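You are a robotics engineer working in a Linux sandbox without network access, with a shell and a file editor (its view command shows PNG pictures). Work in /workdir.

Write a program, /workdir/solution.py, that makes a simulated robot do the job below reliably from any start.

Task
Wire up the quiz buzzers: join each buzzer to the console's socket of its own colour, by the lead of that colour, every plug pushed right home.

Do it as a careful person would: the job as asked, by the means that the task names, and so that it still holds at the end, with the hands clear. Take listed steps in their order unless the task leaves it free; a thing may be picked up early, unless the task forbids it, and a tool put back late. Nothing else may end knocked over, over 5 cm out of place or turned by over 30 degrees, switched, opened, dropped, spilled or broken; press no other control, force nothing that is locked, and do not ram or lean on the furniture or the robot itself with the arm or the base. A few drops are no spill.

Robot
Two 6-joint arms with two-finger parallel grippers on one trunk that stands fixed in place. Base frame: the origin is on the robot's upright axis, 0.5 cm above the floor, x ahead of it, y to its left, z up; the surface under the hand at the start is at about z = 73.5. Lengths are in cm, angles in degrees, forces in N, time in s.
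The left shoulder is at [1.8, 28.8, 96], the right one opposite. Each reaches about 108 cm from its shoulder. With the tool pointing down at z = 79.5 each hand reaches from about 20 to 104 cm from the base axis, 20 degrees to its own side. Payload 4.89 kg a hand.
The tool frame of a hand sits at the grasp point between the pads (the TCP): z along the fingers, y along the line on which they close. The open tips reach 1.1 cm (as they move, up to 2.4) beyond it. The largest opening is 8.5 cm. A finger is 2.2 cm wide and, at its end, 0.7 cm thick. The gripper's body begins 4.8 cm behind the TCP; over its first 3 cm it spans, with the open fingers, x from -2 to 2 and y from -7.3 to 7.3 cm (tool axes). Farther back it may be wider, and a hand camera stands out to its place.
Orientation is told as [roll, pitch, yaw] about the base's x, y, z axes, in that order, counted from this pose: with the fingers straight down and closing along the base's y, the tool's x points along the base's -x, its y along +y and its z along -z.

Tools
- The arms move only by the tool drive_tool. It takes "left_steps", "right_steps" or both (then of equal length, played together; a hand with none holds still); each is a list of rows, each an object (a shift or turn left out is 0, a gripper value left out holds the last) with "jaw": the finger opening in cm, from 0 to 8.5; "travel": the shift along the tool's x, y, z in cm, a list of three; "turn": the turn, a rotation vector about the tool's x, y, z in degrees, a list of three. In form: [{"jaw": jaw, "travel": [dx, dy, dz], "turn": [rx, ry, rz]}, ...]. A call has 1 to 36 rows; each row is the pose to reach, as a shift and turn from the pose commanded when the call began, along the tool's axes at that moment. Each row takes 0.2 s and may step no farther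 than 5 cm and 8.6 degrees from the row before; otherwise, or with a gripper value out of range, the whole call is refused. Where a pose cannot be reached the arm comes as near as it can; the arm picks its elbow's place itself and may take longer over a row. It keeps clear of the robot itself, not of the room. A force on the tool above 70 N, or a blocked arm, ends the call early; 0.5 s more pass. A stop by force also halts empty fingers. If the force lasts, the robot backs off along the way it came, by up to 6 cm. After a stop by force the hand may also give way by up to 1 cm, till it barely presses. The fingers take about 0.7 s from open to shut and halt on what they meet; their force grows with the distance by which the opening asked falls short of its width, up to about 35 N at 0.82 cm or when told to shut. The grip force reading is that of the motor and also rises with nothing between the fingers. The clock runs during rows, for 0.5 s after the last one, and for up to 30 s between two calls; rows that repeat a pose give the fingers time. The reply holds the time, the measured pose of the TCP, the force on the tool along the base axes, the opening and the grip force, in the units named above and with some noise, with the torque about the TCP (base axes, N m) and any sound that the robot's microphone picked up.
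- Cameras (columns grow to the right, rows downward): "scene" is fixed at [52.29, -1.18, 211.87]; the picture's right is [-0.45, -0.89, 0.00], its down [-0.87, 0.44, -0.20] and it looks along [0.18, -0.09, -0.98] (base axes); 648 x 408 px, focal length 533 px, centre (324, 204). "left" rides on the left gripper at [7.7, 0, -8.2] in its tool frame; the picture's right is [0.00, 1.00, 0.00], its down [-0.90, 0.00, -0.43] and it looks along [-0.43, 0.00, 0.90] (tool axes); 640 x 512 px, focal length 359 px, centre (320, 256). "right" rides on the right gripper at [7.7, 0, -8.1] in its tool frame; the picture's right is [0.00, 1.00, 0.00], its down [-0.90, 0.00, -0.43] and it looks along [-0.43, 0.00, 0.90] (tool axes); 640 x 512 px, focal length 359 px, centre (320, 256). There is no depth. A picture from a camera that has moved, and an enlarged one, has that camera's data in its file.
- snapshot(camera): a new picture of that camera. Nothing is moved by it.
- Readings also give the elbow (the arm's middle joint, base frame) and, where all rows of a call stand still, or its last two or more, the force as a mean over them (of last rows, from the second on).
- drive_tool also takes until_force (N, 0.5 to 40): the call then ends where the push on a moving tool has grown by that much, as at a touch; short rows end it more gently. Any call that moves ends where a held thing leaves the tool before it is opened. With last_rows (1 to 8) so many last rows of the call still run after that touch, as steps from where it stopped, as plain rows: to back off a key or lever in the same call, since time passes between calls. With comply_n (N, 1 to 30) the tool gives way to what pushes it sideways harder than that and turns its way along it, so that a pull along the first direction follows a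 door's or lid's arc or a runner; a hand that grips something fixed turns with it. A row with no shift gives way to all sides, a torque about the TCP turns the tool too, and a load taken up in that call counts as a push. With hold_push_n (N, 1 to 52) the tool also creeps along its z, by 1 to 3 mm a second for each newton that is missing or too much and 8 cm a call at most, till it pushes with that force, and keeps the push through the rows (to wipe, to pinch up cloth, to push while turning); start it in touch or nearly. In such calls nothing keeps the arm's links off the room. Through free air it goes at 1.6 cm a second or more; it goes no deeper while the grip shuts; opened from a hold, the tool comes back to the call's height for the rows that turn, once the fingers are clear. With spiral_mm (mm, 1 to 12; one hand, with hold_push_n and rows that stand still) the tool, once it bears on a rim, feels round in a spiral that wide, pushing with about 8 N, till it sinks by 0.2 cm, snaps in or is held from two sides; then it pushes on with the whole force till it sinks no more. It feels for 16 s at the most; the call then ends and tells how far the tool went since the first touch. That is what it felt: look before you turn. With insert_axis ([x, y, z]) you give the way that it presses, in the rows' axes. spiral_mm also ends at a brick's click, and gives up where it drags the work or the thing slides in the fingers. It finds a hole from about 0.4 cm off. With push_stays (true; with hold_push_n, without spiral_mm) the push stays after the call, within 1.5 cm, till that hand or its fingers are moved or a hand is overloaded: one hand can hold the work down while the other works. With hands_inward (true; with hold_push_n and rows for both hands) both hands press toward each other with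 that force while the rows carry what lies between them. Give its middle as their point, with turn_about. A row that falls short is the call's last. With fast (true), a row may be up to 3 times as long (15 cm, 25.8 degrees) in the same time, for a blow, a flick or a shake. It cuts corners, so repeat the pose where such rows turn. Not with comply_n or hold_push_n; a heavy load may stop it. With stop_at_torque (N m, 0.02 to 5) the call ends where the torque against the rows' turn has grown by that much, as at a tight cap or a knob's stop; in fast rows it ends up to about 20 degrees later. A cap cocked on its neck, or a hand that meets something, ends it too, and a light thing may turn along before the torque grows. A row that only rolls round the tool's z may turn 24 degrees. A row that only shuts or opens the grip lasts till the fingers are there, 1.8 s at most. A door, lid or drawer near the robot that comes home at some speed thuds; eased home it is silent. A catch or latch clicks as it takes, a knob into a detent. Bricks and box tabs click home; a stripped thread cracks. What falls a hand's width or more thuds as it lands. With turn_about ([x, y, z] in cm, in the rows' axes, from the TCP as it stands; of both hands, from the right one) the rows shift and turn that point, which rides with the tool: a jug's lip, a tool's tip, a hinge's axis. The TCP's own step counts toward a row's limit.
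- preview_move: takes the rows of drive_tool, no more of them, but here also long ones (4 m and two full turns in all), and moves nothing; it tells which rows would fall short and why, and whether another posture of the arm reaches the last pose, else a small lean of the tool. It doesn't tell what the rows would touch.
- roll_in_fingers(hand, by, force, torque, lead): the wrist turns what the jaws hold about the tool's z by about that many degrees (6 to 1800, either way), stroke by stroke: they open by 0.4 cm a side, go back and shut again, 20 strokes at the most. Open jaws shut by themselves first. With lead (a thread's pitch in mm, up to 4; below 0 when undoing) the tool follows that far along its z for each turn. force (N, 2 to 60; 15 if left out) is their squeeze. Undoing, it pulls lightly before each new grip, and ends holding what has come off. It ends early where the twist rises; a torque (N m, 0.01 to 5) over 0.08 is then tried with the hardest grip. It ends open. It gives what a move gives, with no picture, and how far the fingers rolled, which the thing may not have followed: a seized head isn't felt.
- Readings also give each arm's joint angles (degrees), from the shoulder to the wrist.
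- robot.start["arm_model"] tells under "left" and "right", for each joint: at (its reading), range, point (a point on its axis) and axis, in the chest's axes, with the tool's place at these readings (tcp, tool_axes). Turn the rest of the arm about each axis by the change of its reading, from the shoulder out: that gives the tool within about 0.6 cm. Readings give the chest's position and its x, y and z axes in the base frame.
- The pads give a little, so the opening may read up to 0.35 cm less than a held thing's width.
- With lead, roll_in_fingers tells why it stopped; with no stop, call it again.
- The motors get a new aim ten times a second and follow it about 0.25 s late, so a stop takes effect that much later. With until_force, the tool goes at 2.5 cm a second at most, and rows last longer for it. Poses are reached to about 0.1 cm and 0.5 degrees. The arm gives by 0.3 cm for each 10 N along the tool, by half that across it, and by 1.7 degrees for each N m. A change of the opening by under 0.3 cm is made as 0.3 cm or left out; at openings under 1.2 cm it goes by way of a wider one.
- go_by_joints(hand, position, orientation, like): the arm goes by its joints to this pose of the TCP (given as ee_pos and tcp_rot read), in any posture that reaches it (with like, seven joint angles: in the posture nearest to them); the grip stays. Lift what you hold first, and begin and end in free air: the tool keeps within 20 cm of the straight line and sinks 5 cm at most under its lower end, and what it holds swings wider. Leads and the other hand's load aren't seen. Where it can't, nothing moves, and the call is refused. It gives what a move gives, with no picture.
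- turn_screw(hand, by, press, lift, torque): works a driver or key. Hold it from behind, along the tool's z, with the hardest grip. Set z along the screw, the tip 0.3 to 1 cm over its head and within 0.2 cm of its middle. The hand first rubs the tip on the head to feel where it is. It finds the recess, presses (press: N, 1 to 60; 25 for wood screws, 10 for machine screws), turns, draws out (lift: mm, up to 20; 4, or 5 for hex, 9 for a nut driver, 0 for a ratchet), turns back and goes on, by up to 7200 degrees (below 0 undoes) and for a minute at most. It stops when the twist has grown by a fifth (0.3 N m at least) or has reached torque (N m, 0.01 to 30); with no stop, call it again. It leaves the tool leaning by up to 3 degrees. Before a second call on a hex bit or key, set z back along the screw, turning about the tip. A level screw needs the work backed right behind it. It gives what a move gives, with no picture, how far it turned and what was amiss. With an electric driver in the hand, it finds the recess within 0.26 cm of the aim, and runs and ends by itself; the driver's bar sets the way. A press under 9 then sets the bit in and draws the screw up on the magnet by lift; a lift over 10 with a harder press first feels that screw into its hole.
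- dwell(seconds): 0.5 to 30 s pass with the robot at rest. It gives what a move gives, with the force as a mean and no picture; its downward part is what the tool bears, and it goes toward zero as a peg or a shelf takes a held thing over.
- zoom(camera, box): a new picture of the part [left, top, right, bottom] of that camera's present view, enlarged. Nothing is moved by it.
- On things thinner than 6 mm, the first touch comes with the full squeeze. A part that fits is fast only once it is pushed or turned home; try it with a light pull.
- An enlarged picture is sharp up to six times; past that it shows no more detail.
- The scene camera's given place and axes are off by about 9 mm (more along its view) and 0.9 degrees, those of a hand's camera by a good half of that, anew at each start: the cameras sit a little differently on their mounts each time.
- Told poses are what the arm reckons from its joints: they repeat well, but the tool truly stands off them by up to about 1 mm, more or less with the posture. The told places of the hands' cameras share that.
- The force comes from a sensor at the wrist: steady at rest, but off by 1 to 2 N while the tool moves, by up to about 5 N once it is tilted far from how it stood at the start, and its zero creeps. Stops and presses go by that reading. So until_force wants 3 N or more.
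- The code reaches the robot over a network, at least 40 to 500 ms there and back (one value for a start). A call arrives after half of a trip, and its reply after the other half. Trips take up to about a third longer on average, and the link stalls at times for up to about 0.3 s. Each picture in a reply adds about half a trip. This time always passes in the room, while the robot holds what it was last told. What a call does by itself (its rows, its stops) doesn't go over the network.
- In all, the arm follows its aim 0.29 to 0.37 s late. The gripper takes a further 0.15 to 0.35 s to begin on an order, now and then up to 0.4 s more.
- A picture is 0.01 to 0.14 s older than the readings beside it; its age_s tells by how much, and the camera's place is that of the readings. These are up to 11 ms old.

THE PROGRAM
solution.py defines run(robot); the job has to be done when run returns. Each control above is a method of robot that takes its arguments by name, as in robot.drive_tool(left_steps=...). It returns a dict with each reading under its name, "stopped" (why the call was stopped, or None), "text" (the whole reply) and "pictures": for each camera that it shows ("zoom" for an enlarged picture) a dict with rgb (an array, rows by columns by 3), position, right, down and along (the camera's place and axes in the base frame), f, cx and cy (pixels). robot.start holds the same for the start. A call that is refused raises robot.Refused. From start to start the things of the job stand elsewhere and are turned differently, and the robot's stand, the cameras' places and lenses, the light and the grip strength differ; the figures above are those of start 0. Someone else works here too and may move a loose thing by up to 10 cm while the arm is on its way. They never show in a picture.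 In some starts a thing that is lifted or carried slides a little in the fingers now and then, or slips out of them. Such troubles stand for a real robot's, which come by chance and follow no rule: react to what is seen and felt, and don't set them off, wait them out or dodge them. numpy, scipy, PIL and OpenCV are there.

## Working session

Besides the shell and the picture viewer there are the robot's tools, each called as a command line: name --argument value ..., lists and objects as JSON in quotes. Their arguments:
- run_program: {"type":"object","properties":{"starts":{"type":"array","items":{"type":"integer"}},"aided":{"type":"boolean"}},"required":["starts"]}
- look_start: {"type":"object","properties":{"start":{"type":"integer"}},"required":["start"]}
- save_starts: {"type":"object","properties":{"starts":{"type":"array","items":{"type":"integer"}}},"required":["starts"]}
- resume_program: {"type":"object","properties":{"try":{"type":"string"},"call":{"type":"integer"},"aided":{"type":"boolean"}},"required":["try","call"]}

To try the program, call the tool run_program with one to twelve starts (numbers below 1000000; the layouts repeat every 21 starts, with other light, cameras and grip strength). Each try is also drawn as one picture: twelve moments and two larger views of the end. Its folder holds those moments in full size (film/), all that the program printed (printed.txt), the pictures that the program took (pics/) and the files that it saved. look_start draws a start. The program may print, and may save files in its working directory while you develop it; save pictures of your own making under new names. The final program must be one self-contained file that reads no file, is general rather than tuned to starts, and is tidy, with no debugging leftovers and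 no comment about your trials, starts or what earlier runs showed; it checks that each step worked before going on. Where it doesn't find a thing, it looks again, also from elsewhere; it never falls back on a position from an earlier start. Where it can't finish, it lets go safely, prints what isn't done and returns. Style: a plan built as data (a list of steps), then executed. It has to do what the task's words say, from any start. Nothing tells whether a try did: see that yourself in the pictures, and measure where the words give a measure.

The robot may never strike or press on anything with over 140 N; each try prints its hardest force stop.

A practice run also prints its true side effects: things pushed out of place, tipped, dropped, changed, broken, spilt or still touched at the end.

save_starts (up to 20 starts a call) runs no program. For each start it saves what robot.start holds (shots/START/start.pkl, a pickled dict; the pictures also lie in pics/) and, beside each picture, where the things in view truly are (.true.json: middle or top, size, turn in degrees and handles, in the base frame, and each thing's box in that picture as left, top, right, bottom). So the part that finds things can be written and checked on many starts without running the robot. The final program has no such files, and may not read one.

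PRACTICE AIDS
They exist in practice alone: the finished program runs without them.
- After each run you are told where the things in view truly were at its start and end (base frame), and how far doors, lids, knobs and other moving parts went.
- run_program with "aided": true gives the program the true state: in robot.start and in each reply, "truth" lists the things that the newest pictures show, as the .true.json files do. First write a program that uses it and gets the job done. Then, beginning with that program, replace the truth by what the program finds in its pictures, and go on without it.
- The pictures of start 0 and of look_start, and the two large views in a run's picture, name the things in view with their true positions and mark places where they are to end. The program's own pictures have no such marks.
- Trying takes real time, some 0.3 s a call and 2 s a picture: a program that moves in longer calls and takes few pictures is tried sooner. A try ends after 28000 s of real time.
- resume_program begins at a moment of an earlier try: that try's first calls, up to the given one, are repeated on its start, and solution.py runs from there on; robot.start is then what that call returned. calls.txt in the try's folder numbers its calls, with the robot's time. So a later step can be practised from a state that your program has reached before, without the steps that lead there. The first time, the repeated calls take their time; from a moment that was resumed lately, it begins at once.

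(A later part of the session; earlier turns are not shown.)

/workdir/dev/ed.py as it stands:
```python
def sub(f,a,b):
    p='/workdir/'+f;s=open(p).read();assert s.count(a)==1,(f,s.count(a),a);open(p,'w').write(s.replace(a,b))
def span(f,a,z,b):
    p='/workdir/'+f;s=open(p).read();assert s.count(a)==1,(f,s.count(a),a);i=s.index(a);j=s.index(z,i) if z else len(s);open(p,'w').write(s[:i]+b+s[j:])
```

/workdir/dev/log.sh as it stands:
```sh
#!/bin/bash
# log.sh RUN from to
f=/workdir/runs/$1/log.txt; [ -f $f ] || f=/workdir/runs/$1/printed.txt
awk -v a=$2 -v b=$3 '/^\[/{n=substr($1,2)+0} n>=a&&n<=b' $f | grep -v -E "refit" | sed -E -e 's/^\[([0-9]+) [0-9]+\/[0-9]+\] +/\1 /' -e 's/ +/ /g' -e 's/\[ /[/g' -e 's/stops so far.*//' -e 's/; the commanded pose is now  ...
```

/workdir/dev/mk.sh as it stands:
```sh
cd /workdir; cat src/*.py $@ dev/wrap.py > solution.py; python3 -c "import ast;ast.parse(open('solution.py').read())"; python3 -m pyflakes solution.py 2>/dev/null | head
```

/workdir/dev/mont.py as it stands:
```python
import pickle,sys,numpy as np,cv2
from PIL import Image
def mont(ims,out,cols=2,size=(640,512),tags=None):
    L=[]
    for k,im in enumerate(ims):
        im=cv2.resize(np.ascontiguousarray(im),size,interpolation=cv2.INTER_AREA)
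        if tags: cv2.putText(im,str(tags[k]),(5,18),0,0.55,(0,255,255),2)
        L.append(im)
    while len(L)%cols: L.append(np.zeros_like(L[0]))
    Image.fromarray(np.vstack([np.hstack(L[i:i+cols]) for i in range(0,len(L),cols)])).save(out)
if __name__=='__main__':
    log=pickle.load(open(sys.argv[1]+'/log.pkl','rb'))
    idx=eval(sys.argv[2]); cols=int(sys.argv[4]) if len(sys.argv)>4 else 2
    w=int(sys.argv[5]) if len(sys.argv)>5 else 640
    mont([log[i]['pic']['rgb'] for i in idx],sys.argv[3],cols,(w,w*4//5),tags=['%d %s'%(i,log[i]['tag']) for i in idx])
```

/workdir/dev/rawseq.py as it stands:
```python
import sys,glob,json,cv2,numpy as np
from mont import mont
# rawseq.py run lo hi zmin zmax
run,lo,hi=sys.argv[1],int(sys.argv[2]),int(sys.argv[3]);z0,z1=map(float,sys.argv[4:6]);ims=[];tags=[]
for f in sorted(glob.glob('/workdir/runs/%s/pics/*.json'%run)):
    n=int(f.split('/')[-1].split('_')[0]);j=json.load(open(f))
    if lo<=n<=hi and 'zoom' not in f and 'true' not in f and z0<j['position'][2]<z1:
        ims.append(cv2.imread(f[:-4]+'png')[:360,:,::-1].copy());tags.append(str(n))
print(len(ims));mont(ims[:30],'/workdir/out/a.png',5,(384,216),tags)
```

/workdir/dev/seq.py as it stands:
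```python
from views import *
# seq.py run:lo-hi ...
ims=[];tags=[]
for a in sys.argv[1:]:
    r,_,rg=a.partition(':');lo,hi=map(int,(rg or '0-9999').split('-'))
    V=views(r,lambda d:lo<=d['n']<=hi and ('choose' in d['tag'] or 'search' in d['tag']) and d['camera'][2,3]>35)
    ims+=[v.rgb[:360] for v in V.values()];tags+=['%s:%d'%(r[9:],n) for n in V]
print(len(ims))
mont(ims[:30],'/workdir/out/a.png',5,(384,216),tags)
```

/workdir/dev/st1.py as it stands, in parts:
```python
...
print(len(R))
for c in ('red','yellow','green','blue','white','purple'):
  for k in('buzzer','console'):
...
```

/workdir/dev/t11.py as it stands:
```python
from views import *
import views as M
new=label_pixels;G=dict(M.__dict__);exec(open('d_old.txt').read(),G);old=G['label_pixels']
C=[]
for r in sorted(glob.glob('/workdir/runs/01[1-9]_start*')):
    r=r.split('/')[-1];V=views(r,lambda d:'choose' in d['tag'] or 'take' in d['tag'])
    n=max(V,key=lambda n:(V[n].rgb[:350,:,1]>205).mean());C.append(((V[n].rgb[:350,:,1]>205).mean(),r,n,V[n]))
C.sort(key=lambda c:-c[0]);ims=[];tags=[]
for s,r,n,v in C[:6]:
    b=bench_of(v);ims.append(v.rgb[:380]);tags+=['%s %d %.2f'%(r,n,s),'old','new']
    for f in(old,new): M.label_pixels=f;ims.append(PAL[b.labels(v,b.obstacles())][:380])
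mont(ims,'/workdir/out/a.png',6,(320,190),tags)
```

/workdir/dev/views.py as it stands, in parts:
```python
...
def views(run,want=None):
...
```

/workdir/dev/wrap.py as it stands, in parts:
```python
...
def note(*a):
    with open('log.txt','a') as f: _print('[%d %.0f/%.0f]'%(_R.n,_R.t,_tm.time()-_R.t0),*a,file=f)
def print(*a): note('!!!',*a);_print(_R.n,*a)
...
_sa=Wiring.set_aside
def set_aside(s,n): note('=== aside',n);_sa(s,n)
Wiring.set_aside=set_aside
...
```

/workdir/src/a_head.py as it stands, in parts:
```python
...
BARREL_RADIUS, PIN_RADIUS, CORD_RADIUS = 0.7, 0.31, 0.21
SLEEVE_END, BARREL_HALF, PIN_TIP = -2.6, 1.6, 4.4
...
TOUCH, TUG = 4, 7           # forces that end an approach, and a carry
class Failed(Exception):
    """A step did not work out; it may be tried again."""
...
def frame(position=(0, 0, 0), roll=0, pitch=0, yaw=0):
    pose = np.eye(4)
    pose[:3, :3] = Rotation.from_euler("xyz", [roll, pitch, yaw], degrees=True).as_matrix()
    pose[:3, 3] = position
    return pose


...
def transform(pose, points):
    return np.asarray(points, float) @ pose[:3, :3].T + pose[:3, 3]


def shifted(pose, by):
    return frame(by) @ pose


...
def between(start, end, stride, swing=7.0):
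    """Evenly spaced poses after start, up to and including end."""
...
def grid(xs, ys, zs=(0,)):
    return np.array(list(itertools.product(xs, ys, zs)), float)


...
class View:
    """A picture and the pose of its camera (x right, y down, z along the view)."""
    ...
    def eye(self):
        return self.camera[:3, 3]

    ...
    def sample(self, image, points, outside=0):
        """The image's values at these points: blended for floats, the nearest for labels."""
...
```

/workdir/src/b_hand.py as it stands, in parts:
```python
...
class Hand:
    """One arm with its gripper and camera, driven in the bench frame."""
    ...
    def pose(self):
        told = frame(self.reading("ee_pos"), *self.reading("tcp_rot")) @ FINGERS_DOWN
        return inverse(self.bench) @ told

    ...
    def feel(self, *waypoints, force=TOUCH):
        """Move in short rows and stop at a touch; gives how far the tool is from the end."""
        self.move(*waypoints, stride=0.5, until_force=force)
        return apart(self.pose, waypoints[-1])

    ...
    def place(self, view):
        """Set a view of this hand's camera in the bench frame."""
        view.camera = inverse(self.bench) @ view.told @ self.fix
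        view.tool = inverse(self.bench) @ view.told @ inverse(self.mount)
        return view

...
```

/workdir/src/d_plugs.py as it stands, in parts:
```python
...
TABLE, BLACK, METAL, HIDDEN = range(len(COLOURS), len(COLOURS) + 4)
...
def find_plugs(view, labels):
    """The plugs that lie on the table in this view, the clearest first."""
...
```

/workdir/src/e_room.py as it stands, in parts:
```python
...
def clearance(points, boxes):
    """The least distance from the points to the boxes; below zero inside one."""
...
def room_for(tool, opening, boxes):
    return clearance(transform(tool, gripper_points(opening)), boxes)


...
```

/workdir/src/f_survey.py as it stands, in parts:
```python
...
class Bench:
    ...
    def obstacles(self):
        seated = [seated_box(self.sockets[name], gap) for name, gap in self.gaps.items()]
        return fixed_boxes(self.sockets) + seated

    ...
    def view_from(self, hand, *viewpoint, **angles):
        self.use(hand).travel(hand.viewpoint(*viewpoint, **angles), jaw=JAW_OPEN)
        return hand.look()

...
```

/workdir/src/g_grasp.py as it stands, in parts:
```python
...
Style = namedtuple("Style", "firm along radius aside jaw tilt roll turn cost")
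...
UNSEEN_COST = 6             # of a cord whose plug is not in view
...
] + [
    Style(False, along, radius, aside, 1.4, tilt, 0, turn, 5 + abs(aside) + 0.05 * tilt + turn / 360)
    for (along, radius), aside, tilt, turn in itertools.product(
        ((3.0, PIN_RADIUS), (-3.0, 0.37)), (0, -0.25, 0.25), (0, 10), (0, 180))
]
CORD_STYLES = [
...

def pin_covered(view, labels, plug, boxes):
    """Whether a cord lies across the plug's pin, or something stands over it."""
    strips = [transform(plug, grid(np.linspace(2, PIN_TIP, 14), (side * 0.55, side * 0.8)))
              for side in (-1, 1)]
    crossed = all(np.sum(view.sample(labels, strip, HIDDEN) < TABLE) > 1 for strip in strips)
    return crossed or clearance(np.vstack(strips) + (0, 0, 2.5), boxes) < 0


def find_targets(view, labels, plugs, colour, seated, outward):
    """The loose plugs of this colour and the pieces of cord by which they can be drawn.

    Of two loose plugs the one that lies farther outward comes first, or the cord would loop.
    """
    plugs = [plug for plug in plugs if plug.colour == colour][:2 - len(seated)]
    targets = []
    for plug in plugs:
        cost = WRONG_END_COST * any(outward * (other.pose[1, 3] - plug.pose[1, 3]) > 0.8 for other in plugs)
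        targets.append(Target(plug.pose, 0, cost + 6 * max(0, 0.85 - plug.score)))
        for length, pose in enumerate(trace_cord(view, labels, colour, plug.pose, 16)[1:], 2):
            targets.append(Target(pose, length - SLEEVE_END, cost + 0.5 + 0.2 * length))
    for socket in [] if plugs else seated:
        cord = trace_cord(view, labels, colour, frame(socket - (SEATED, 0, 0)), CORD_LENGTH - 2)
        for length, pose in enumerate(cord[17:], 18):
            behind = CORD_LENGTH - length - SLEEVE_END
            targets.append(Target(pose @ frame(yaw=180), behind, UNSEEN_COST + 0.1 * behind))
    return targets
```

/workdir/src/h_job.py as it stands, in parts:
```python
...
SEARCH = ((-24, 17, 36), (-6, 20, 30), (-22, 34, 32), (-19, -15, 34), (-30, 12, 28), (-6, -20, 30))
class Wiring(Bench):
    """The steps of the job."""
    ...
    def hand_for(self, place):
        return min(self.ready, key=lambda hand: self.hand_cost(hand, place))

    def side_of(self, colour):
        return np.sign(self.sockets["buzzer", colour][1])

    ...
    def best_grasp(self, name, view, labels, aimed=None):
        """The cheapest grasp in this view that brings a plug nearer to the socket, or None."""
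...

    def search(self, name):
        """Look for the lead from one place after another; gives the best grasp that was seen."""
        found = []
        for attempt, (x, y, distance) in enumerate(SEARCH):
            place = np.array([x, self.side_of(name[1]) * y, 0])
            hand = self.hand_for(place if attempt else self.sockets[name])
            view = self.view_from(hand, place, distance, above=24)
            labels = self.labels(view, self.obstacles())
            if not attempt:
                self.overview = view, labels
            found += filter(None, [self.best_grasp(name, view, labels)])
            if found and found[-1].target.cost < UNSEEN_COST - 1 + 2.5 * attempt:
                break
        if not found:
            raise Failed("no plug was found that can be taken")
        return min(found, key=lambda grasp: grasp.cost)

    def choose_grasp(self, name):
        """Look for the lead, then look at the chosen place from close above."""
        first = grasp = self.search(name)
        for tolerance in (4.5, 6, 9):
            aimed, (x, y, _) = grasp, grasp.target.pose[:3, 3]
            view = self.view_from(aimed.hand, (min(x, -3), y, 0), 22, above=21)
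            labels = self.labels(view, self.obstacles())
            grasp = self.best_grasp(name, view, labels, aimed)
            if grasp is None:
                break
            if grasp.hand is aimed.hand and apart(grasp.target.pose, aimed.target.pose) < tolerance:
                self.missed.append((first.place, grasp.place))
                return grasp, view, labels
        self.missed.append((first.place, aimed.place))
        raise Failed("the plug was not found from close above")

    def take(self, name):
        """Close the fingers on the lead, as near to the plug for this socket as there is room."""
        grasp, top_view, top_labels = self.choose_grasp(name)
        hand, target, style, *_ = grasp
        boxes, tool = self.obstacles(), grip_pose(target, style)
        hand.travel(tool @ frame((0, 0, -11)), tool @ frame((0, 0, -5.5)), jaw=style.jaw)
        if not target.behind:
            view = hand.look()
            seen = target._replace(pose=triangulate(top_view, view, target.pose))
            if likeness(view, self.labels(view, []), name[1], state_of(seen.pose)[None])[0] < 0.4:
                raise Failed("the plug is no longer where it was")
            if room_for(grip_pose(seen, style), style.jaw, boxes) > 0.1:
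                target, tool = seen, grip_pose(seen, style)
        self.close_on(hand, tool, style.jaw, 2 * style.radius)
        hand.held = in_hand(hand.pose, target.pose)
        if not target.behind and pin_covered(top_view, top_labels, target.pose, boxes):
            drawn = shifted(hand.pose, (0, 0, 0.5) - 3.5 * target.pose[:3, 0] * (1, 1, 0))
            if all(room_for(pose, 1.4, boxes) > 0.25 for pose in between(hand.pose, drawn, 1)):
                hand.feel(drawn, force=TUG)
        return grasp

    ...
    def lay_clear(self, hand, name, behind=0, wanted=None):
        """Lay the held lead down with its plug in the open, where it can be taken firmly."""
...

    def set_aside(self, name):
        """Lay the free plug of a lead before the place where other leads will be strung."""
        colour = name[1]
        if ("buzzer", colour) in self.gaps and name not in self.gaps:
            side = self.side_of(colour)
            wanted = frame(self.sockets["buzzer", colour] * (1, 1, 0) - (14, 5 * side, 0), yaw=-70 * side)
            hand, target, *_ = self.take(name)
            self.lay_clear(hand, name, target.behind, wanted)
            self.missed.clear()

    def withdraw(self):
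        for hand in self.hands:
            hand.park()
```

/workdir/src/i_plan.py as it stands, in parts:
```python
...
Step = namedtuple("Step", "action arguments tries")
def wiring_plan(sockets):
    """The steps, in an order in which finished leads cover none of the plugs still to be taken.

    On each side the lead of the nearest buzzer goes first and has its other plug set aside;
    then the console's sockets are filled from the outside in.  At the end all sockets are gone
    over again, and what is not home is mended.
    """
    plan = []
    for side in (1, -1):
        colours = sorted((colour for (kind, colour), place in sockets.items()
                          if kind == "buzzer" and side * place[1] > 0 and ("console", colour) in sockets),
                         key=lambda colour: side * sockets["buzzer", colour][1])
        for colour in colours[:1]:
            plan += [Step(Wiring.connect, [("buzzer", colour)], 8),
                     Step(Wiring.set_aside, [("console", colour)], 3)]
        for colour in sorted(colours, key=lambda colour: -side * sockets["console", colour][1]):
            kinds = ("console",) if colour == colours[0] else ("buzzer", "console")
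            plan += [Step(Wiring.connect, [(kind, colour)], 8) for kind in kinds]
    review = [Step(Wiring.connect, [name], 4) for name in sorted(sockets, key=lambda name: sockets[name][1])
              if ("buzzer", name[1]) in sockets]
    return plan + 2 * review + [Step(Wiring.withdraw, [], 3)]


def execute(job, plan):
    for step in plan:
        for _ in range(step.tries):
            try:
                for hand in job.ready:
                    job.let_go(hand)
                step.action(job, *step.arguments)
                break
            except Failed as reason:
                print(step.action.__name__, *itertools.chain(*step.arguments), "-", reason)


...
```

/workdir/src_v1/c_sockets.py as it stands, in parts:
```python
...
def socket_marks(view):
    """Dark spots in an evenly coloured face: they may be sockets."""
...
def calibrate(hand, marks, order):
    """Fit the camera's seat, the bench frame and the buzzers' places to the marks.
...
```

View /workdir/out/a.png

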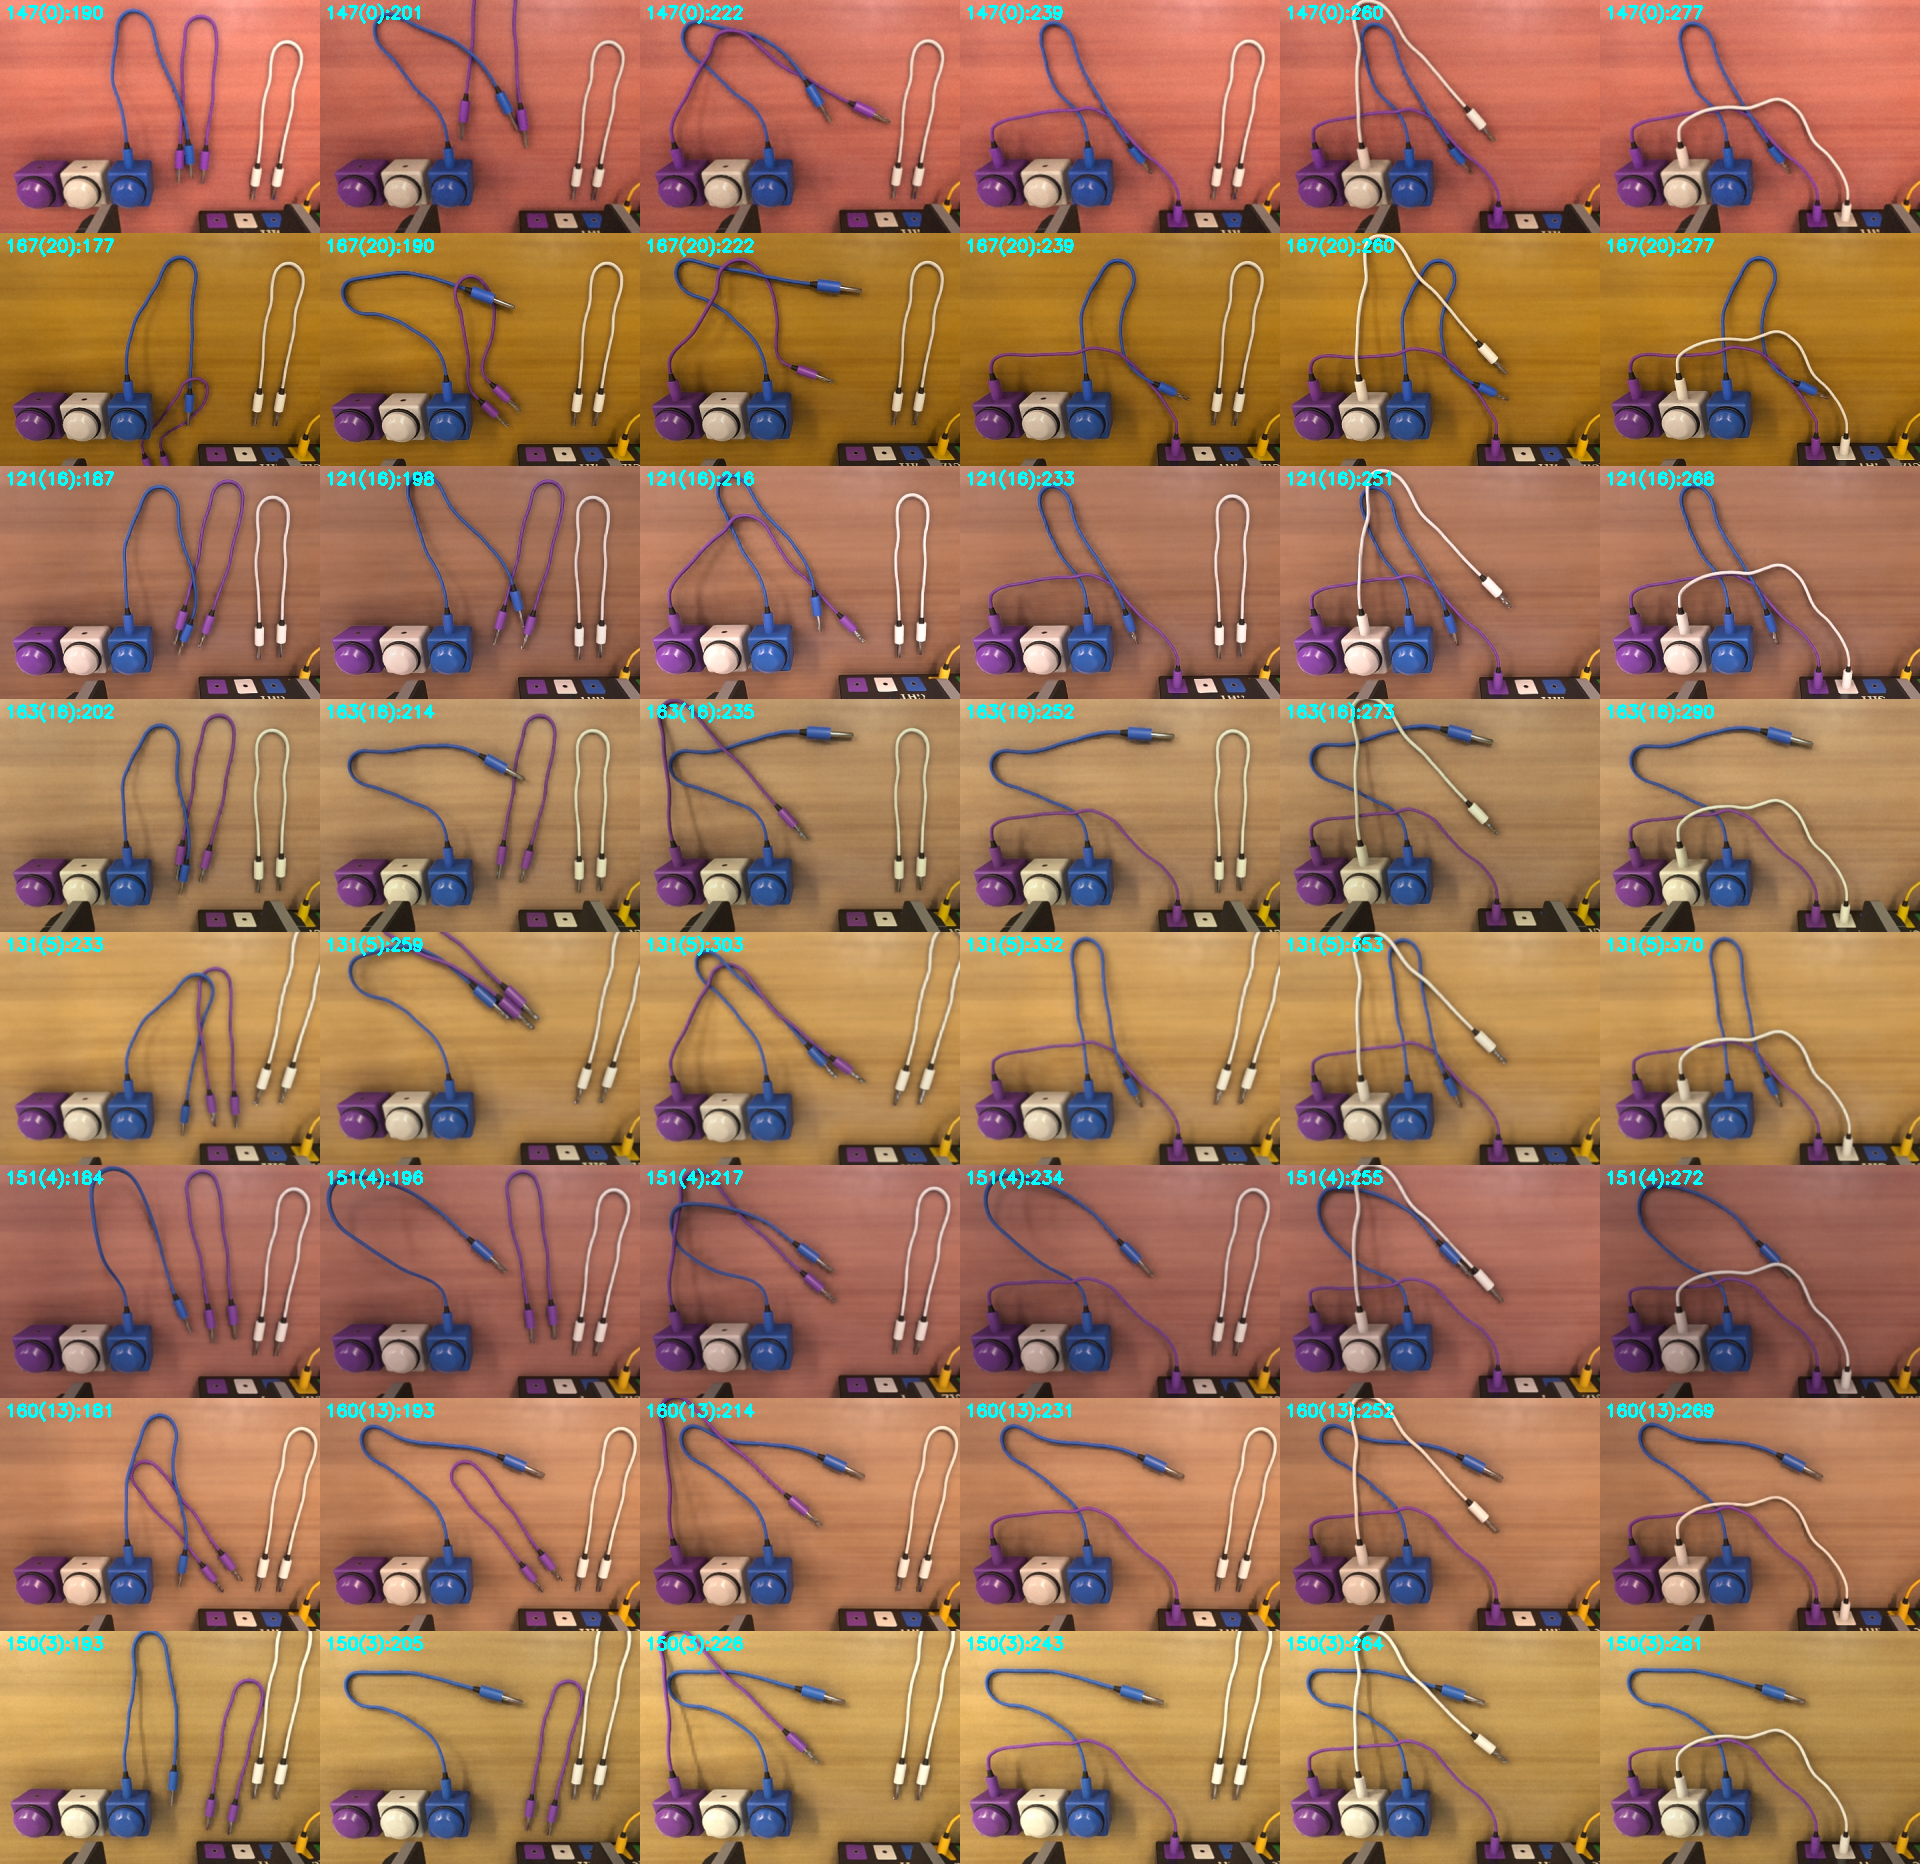

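```bash
cd /workdir/dev && cat var.py t7.py; sh log.sh 015_start151 268 300 150 | grep -v look; python3 rawseq.py 016_start214 180 330 108 120
```

```text
CLEAR_FIT=2
def wiring_plan(sockets):
    return [Step(Wiring.connect,[n],2) for n in (('buzzer','white'),('console','white'),('buzzer','yellow'))]+[Step(Wiring.withdraw,[],1)]
from views import *
import time
# t7.py run:n:kind:colour ...
ims=[];tags=[]
for a in sys.argv[1:]:
    run,n,kind,colour=a.split(':');n=int(n);name=({'b':'buzzer','c':'console'}[kind],colour)
    v=views(run,lambda d:d['n']==n)[n]
    class R: start=pickle.load(open('/workdir/shots/%d/start.pkl'%(int(run[9:])%21),'rb'))
    b=Wiring(R);b.sockets=v.sockets;b.gaps=bench_of(v).gaps;b.ready=b.hands
    for h in b.hands:h.bench=v.bench
    t=time.time();L=b.labels(v,b.obstacles());r=b.best_grasp(name,v,L)
    if r: print(a,r.hand.name,state_of(r.target.pose),r.target[1:],r.style[:8],'%.1f'%r.cost,'%.1fs'%(time.time()-t))
    im=(PAL[L]//2+v.rgb//2)
    for tg in find_targets(v,L,find_plugs(v,L),colour,b.tethers(colour),b.side_of(colour)):
        p=v.project(transform(tg.pose,[(0,0,0),(0,1,0)])).round().astype(int);cv2.line(im,tuple(p[0]),tuple(p[1]),(255,128,255))
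    if r:
        for s in(-1,1): cv2.polylines(im,[v.project(transform(grip_pose(r.target,r.style),[(x,s*(r.style.jaw/2+y),FINGER_TIP) for x,y in((-1.1,0),(1.1,0),(1.1,.75),(-1.1,.75))])).round().astype(np.int32)],True,(0,255,255))
    ims.append(im[:360]);tags.append(a[9:])
mont(ims,'/workdir/out/a.png',3,(640,360),tags)
268 r 2 {until: 7} [-3.81 -7.19 12.43] [0. -18.7 0.1] F [0.8 -0.1 -0.2] w 2.2 
269 r 1 {until: 7} [-2.01 -7.59 15.16] [-0.1 -15.4 0.1] F [0.5 0. -0.1] w 8.53 
270 plug_gap white [0. -7.2 3.2] 0.044612609749554055
270 === connect (console, blue)
271 r 6 {until: 7} [-16.53 -17.42 27.69] [0.1 0.2 0.1] F [0.5 0.2 -0.7] w 8.53 
272 best_grasp (console, blue) right [-20.65 -19.22 0.7 -0. 45.34] behind 0.0 tc 0.0 (True, -0.7, 0.7, 0, 2.2, 18, 0, 0) cost 1.3
273 r 4 [-14.32 -19.63 13.61] [0.2 0. 0.1] F [0.9 0.2 -0.6] w 8.53 
274 best_grasp (console, blue) right [-20.66 -19.25 0.7 -0. 44.88] behind 0.0 tc 0.0 (True, -0.7, 0.7, 0, 1.9, 18, 0, 0) cost 0.9
275 r 9 [-22.81 -21.38 7.99] [-0.2 -18. 44.8] F [1. 0.3 -0.3] w 1.91 
276 best_fit [-0. -0.02 0.06 0.22 0.23] 0.68
277 r 13 {until: 4} [-21.55 -20.19 2.78] [-0.2 -18. 45.3] F [1.3 0.5 0.1] w 1.91 
278 r 1 [-21.56 -20.18 2.77] [-0.2 -17.5 45.3] F [0.9 0.2 0.1] w 1.4 
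279 r 26 {until: 7} [-9.32 -4.66 8.86] [0.4 -17.6 4.8] F [0.8 1.3 0.1] w 1.44 stopped in row 22 : FORCE
280 r 3 [-10.62 -6.33 8.94] [-0.2 -17.6 10.3] F [1.1 1. -0.3] w 1.44 
280 !!! connect console blue - the lead was caught on its way
281 r 13 {until: 4} [-10.62 -6.37 2.93] [-0.2 -17.7 10.3] F [0.5 0.4 0.6] w 1.44 
282 r 1 [-10.63 -6.37 2.93] [-0.2 -17.6 10.3] F [1. 0.5 0.4] w 2.2 
282 === connect (console, blue)
283 r 3 {until: 7} [-13.69 -6.9 12.49] [-0.2 -17.6 10.3] F [1.1 0.3 -0.1] w 2.23 
284 r 5 {until: 7} [-16.66 -17.4 27.63] [0. -0.2 -0.1] F [0.5 0.6 -0.3] w 8.53 
285 best_grasp (console, blue) right [-13.52 -8.15 0.21 -0. 23.7 ] behind 4.6 tc 0.9 (False, 0, 0.21, 0, 1.7, 0, 0, 0) cost 5.4
286 r 5 [-7.19 -8.41 13.7 ] [-0.1 -0.1 -0.1] F [-0. -1.1 -0.1] w 8.53 
287 best_grasp (console, blue) right [-13.57 -8.19 0.21 -0. 25.95] behind 4.6 tc 0.9 (False, 0, 0.21, 0, 1.7, 0, 0, 0) cost 5.4
288 r 6 [-13.54 -8.29 7.84] [0. 0.2 26.2] F [1.2 0.4 -0.5] w 1.69 
289 r 12 {until: 4} [-13.57 -8.17 2.53] [0.1 -0.3 26.2] F [1. 0.4 0.5] w 1.69 stopped in row 12 : FORCE
290 r 1 [-13.58 -8.17 2.52] [0.1 -0.3 26.2] F [0.6 0.1 0.2] w 0.36 
291 r 11 {until: 7} [-20.59 -3.96 3.63] [0. -0.1 -0. ] F [0.8 -0.3 0.1] w 0.36 
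292 r 2 {until: 4} [-20.57 -3.98 3.23] [-0. -0.2 -0. ] F [0.6 -0.2 -0.8] w 0.36 
293 r 1 [-20.58 -3.98 3.22] [-0. -0.2 -0. ] F [0.7 -0.1 -0.6] w 1.37 
294 r 3 {until: 7} [-20.64 -3.98 12.52] [-0. -0.2 -0. ] F [0.2 -0.4 -1. ] w 1.37 
295 r 6 {until: 7} [-16.61 -17.4 27.64] [0.1 -0.2 -0.1] F [0.3 -0.1 -0.2] w 8.53 
296 best_grasp (console, blue) right [-18.35 -3.57 0.7 -0. 59.46] behind 0.0 tc 0.0 (True, -0.3, 0.7, 0, 2.2, 18, 0, 0) cost -0.0
297 r 5 [-12.07 -3.91 13.61] [-0.2 0. -0.1] F [0.4 0. -0.7] w 8.53 
298 best_grasp (console, blue) right [-18.37 -3.58 0.7 -0. 59.36] behind 0.0 tc 0.0 (True, -0.3, 0.7, 0, 2.2, 18, 0, 0) cost -0.0
299 r 11 [-19.73 -5.94 8.02] [0.4 -17.8 59.7] F [1. 0.1 0. ] w 2.16 
300 best_fit [0.05 -0.03 0.05 -0.4 -0.28] 0.69
8
```

View /workdir/out/a.png

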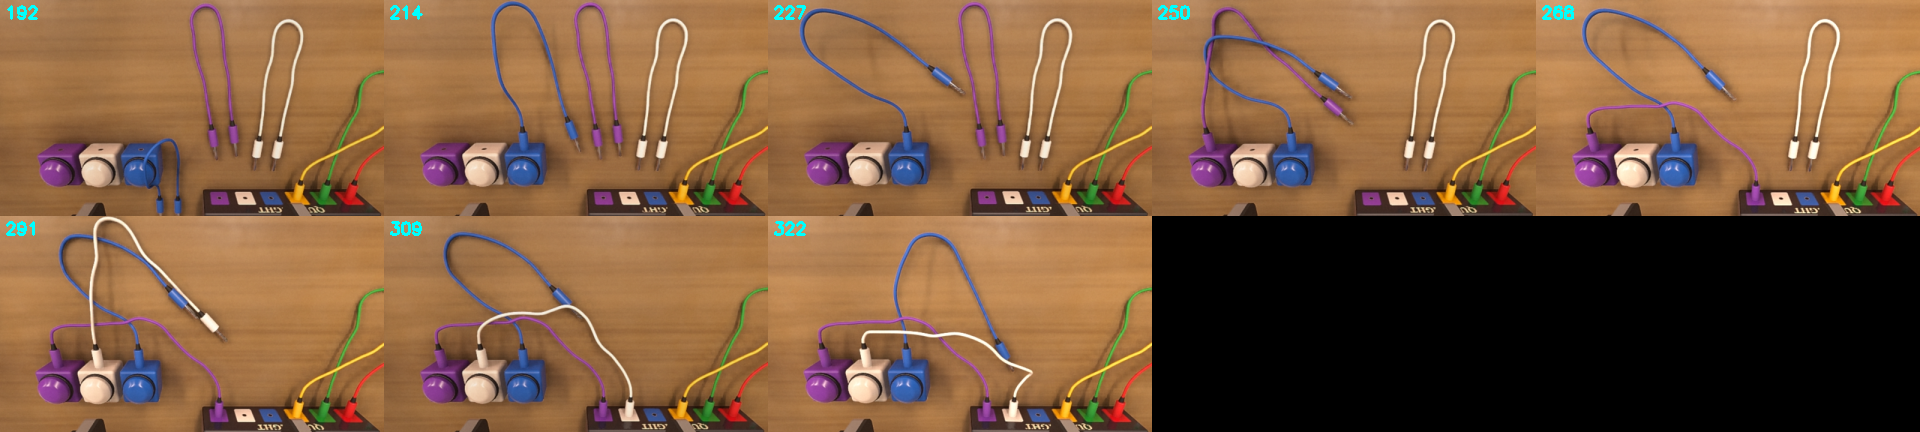

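```bash
cd /workdir/dev && python3 - <<'E'
from ed import *
span('src/g_grasp.py','def pin_covered(','def find_targets(','''def way_out(view, labels, plug, boxes):
    """How far ahead to draw the plug from under a cord or a fixed thing before it is lifted."""
    def strips(start, end, height):
        return [transform(plug, grid(np.linspace(start, end, 18), (side * 0.55, side * 0.8))) + (0, 0, height)
                for side in (-1, 1)]

    if clearance(np.vstack(strips(SLEEVE_END, 0.5, 2.5)), boxes) < 0:
        return 4
    crossed = any(all(np.sum(view.sample(labels, strip, HIDDEN) < TABLE) > 1
                      for strip in strips(start, PIN_TIP + 0.6, height)) for start, height in ((2, 0), (3, 2)))
    return -3.5 * (crossed or clearance(np.vstack(strips(0.5, PIN_TIP, 2.5)), boxes) < 0)


''')
sub('src/g_grasp.py','''    Style(False, along, radius, aside, 1.4, tilt, 0, turn, 5 + abs(aside) + 0.05 * tilt + turn / 360)
    for (along, radius), aside, tilt, turn in itertools.product(
        ((3.0, PIN_RADIUS), (-3.0, 0.37)), (0, -0.25, 0.25), (0, 10), (0, 180))
''','''    Style(False, along, radius, aside, 1.4, tilt, roll, turn,
          2 + abs(along) + abs(aside) + 0.05 * abs(tilt) + 0.1 * abs(roll) + turn / 360)
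    for (along, radius), aside, tilt, roll, turn in itertools.product(
        ((3.0, PIN_RADIUS), (4.0, PIN_RADIUS), (4.7, PIN_RADIUS), (-3.0, 0.37)),
        (0, -0.25, 0.25), (0, 10, -14), (0, -12, 12), (0, 180))
''')
sub('src/h_job.py','''        if not target.behind and pin_covered(top_view, top_labels, target.pose, boxes):
            drawn = shifted(hand.pose, (0, 0, 0.5) - 3.5 * target.pose[:3, 0] * (1, 1, 0))
            if all(room_for(pose, 1.4, boxes) > 0.25 for pose in between(hand.pose, drawn, 1)):
                hand.feel(drawn, force=TUG)
''','''        ahead = 0 if target.behind else way_out(top_view, top_labels, target.pose, boxes)
        drawn = shifted(hand.pose, np.r_[ahead * target.pose[:2, 0], 0.5])
        if ahead and all(room_for(pose, 1.4, boxes) > 0.25 for pose in between(hand.pose, drawn, 1)):
            hand.feel(drawn, force=TUG)
''')
E
cat > raw2views.py <<'E'
from views import *
import json
# raw2views.py run refrun hand : rebuild views.pkl of an unwrapped run for one hand
run,ref,hn=sys.argv[1:4];P='/workdir/runs/%s/pics/'%run
def load(f):
    j=json.load(open(f));j['rgb']=cv2.imread(f[:-4]+'png')[...,::-1];return View(j)
class R: start=pickle.load(open('/workdir/shots/%s/start.pkl'%run[9:],'rb'))
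h=Hand(R,hn);rv=list(views(ref,lambda d:d['hand']==hn and len(d['sockets'])==12).values())[-1];h.bench=rv.bench.copy()
V={int(f.split('/')[-1].split('_')[0]):load(f) for f in sorted(glob.glob(P+'*_%s.json'%hn))}
marks=[m for n,v in V.items() if 0<n<34 for m in socket_marks(h.place(v))]
print(len(calibrate(h,marks,['purple','white','blue','yellow','green','red'])))
with open('/workdir/runs/%s/views.pkl'%run,'wb') as f:
    for n,v in V.items():
        h.place(v);v.opening=8.5;d={k:x for k,x in v.__dict__.items() if k not in('smooth','rgb')}
        d.update(png=cv2.imencode('.png',v.rgb)[1],hand=hn,bench=h.bench,n=n,tag='search',truth=None,sockets=rv.sockets,filled={k:0 for k in rv.sockets if k!=('console','blue')})
        pickle.dump(d,f)
print([(n,round(v.eye[2])) for n,v in V.items() if n>270])
E
ls ../runs/016_start215/pics | sed -n 30,50p
```

```text
032_left.png
035_left.json
035_left.png
037_left.json
037_left.png
043_zoom.json
043_zoom.png
046_zoom.json
046_zoom.png
057_left.json
057_left.png
060_left.json
060_left.png
062_left.json
062_left.png
065_left.json
065_left.png
077_left.json
077_left.png
079_left.json
079_left.png
```

save_starts --starts '[215]'

```text
shots/215: start.pkl, pics/000_scene.true.json, pics/000_right.true.json, pics/000_left.true.json
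```

```bash
cd /workdir/dev && python3 raw2views.py 016_start215 015_start152 right && python3 t7.py 016_start215:{278,331,359,393}:c:blue 015_start152:{228,266}:c:blue
```

```text
9
[(276, 21), (278, 36), (280, 22), (282, 13), (298, 21), (301, 36), (303, 22), (305, 16), (313, 36), (315, 22), (317, 13), (329, 21), (331, 36), (333, 22), (336, 22), (338, 22), (340, 36), (342, 22), (359, 36), (361, 22), (363, 36), (365, 22), (367, 36), (369, 22), (371, 36), (373, 22), (375, 36), (377, 22), (379, 22), (393, 36), (395, 22), (409, 21), (411, 21), (413, 21), (415, 21), (417, 21), (419, 36), (421, 22), (432, 36), (434, 22), (436, 22), (446, 36), (448, 30), (450, 32), (459, 22), (461, 22), (463, 36), (465, 22), (467, 22), (480, 21), (495, 21), (497, 21), (499, 21), (501, 21), (503, 21), (505, 36), (507, 22), (517, 36), (520, 22), (522, 36), (524, 22), (526, 36), (528, 22), (530, 21)]
016_start215:278:c:blue right [-20.02 -23.76   0.21   0.   -43.02] (10.6, 2.1) (False, 0, 0.21, 0, 1.7, 0, 0, 0) 6.7 0.3s
016_start215:331:c:blue right [-11.4  -23.56   0.7   -0.    46.57] (0, np.float64(0.5341666666666662)) (False, 4.0, 0.31, 0.25, 1.4, -14, -12, 0) 8.8 0.4s
016_start215:359:c:blue right [-14.45 -29.12   0.21  -0.    34.7 ] (5.6, 1.1) (False, 0, 0.21, 0, 1.25, 0, 0, 0) 6.4 0.2s
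016_start215:393:c:blue right [-15.08 -28.43   0.21  -0.    23.94] (5.6, 1.1) (False, 0, 0.21, -0.3, 1.25, 0, 0, 0) 7.3 0.2s
015_start152:228:c:blue right [ -9.98 -21.08   0.7   -0.    24.61] (0, np.float64(0.21249999999999925)) (False, -3.0, 0.37, 0, 1.4, 0, -12, 0) 6.6 0.3s
015_start152:266:c:blue right [ -9.98 -21.1    0.7   -0.    24.05] (0, 0) (False, -3.0, 0.37, 0, 1.4, 0, -12, 0) 6.3 0.3s
```

View /workdir/out/a.png

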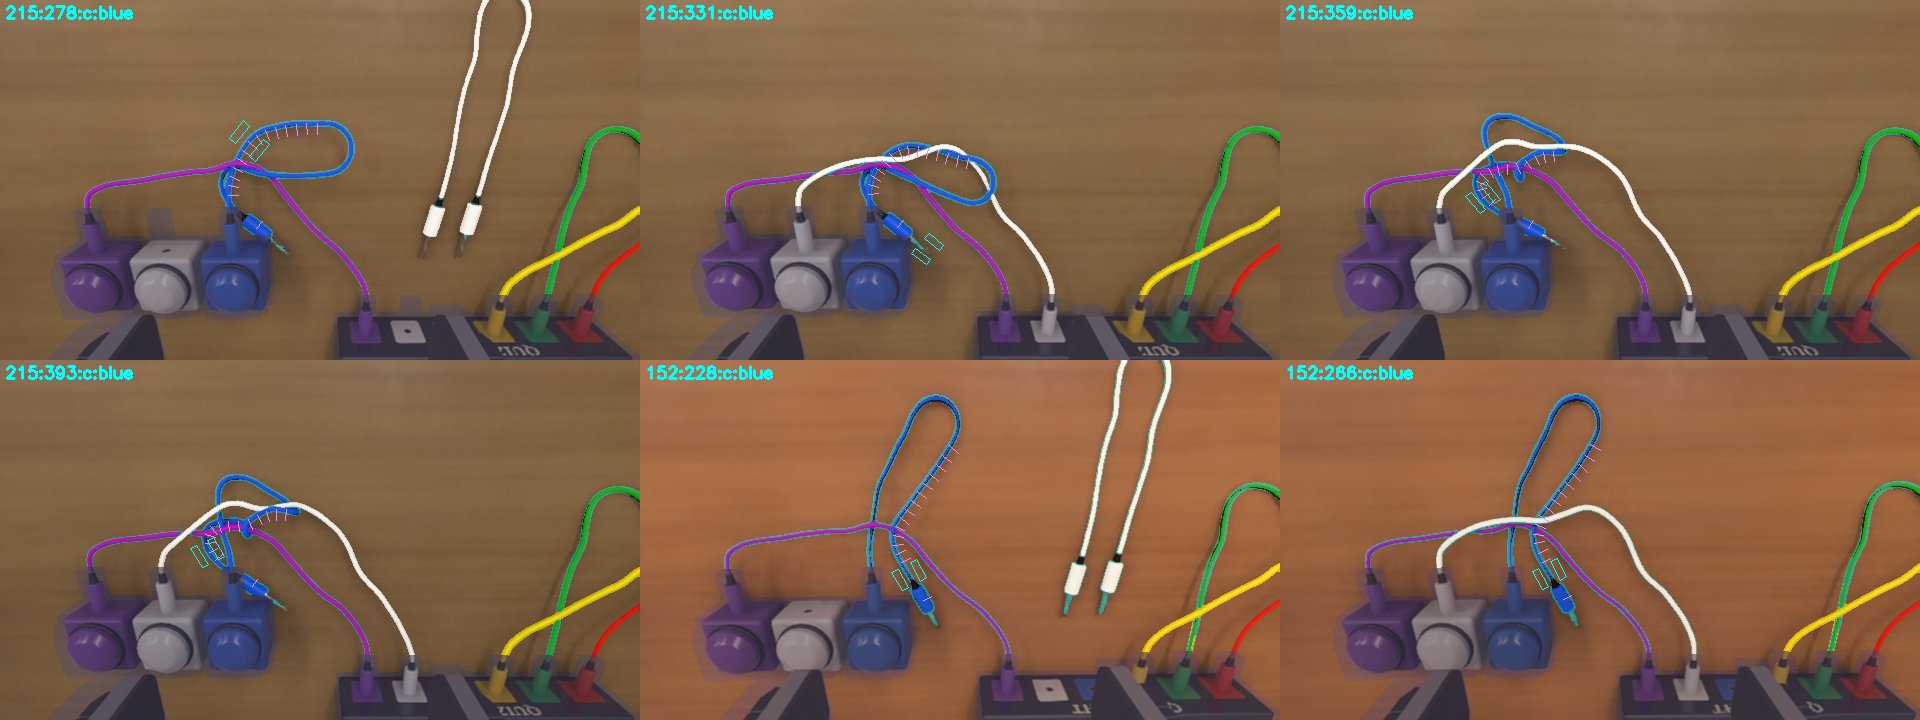

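```bash
cd /workdir/dev && python3 - <<'E'
from ed import *
span('src/h_job.py','    def search(self','    def choose_grasp(','''    def look_out(self, name, attempt=0):
        """A wide view of the side on which the lead belongs, and its labels."""
        x, y, distance = SEARCH[attempt]
        place = np.array([x, self.side_of(name[1]) * y, 0])
        hand = self.hand_for(place if attempt else self.sockets[name])
        view = self.view_from(hand, place, distance, above=24)
        labels = self.labels(view, self.obstacles())
        if not attempt:
            self.overview = view, labels
        return view, labels

    def search(self, name):
        """Look for the lead from one place after another; gives the best grasp that was seen."""
        found = []
        for attempt in range(len(SEARCH)):
            found += filter(None, [self.best_grasp(name, *self.look_out(name, attempt))])
            if found and found[-1].target.cost < UNSEEN_COST - 1 + 2.5 * attempt:
                break
        if not found:
            raise Failed("no plug was found that can be taken")
        return min(found, key=lambda grasp: grasp.cost)

''')
span('src/h_job.py','    def set_aside(self','    def withdraw(','''    def set_aside(self, name, slack):
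        """Get the free plug of a lead before the place where other leads will be strung.

        It is left alone if it lies no more than the slack behind the place meant for it.
        """
        buzzer, side = ("buzzer", name[1]), self.side_of(name[1])
        wanted = frame(self.sockets[buzzer] * (1, 1, 0) - (14, 5 * side, 0), yaw=-70 * side)

        def out_of_the_way():
            return any(plug.colour == name[1] and transform(plug.pose - wanted, (PIN_TIP, 0, 0))[0] < slack
                       for plug in find_plugs(*self.look_out(name)))

        if buzzer not in self.gaps or name in self.gaps or out_of_the_way():
            return
        hand, target, *_ = self.take(name)
        self.lay_clear(hand, name, target.behind, wanted)
        self.missed.clear()
        if not out_of_the_way():
            raise Failed("the plug still lies in the way")

''')
span('src/i_plan.py','def wiring_plan(','    review = ','''def wiring_plan(sockets):
    """The steps, in an order in which finished leads cover none of the plugs still to be taken.

    On each side the lead of the nearest buzzer goes first, and its other plug is kept aside
    while the console's sockets are filled from the outside in.  At the end all sockets are gone
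    over again, and what is not home is mended.
    """
    plan = []
    for side in (1, -1):
        colours = sorted((colour for (kind, colour), place in sockets.items()
                          if kind == "buzzer" and side * place[1] > 0 and ("console", colour) in sockets),
                         key=lambda colour: side * sockets["buzzer", colour][1])
        plan += [Step(Wiring.connect, [("buzzer", colour)], 8) for colour in colours[:1]]
        for colour in sorted(colours, key=lambda colour: -side * sockets["console", colour][1]):
            if colour != colours[0]:
                plan += [Step(Wiring.set_aside, [("console", colours[0]), 3.5], 2),
                         Step(Wiring.connect, [("buzzer", colour)], 8),
                         Step(Wiring.set_aside, [("console", colours[0]), 9], 1)]
            plan += [Step(Wiring.connect, [("console", colour)], 8)]
''')
sub('src/i_plan.py','''print(step.action.__name__, *itertools.chain(*step.arguments), "-", reason)''','''print(step.action.__name__, *itertools.chain(*step.arguments[:1]), "-", reason)''')
sub('dev/wrap.py',"def set_aside(s,n): note('=== aside',n);_sa(s,n)","def set_aside(s,n,k): note('=== aside',n,k);_sa(s,n,k)")
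E
sed -i "s/'search' in d/'look_out' in d['tag'] or 'search' in d/" seq.py t8.py t11.py
cat > right.py <<'E'
_wp=wiring_plan
def wiring_plan(sockets):
    return [s for s in _wp(sockets) if s.tries!=4 and (not s.arguments or s.arguments[0][1] in('blue','white','purple'))]
E
sed "s/'blue','white','purple'/'red','green','yellow'/" right.py > left.py; sh mk.sh dev/right.py
```

```text
(no output)
```

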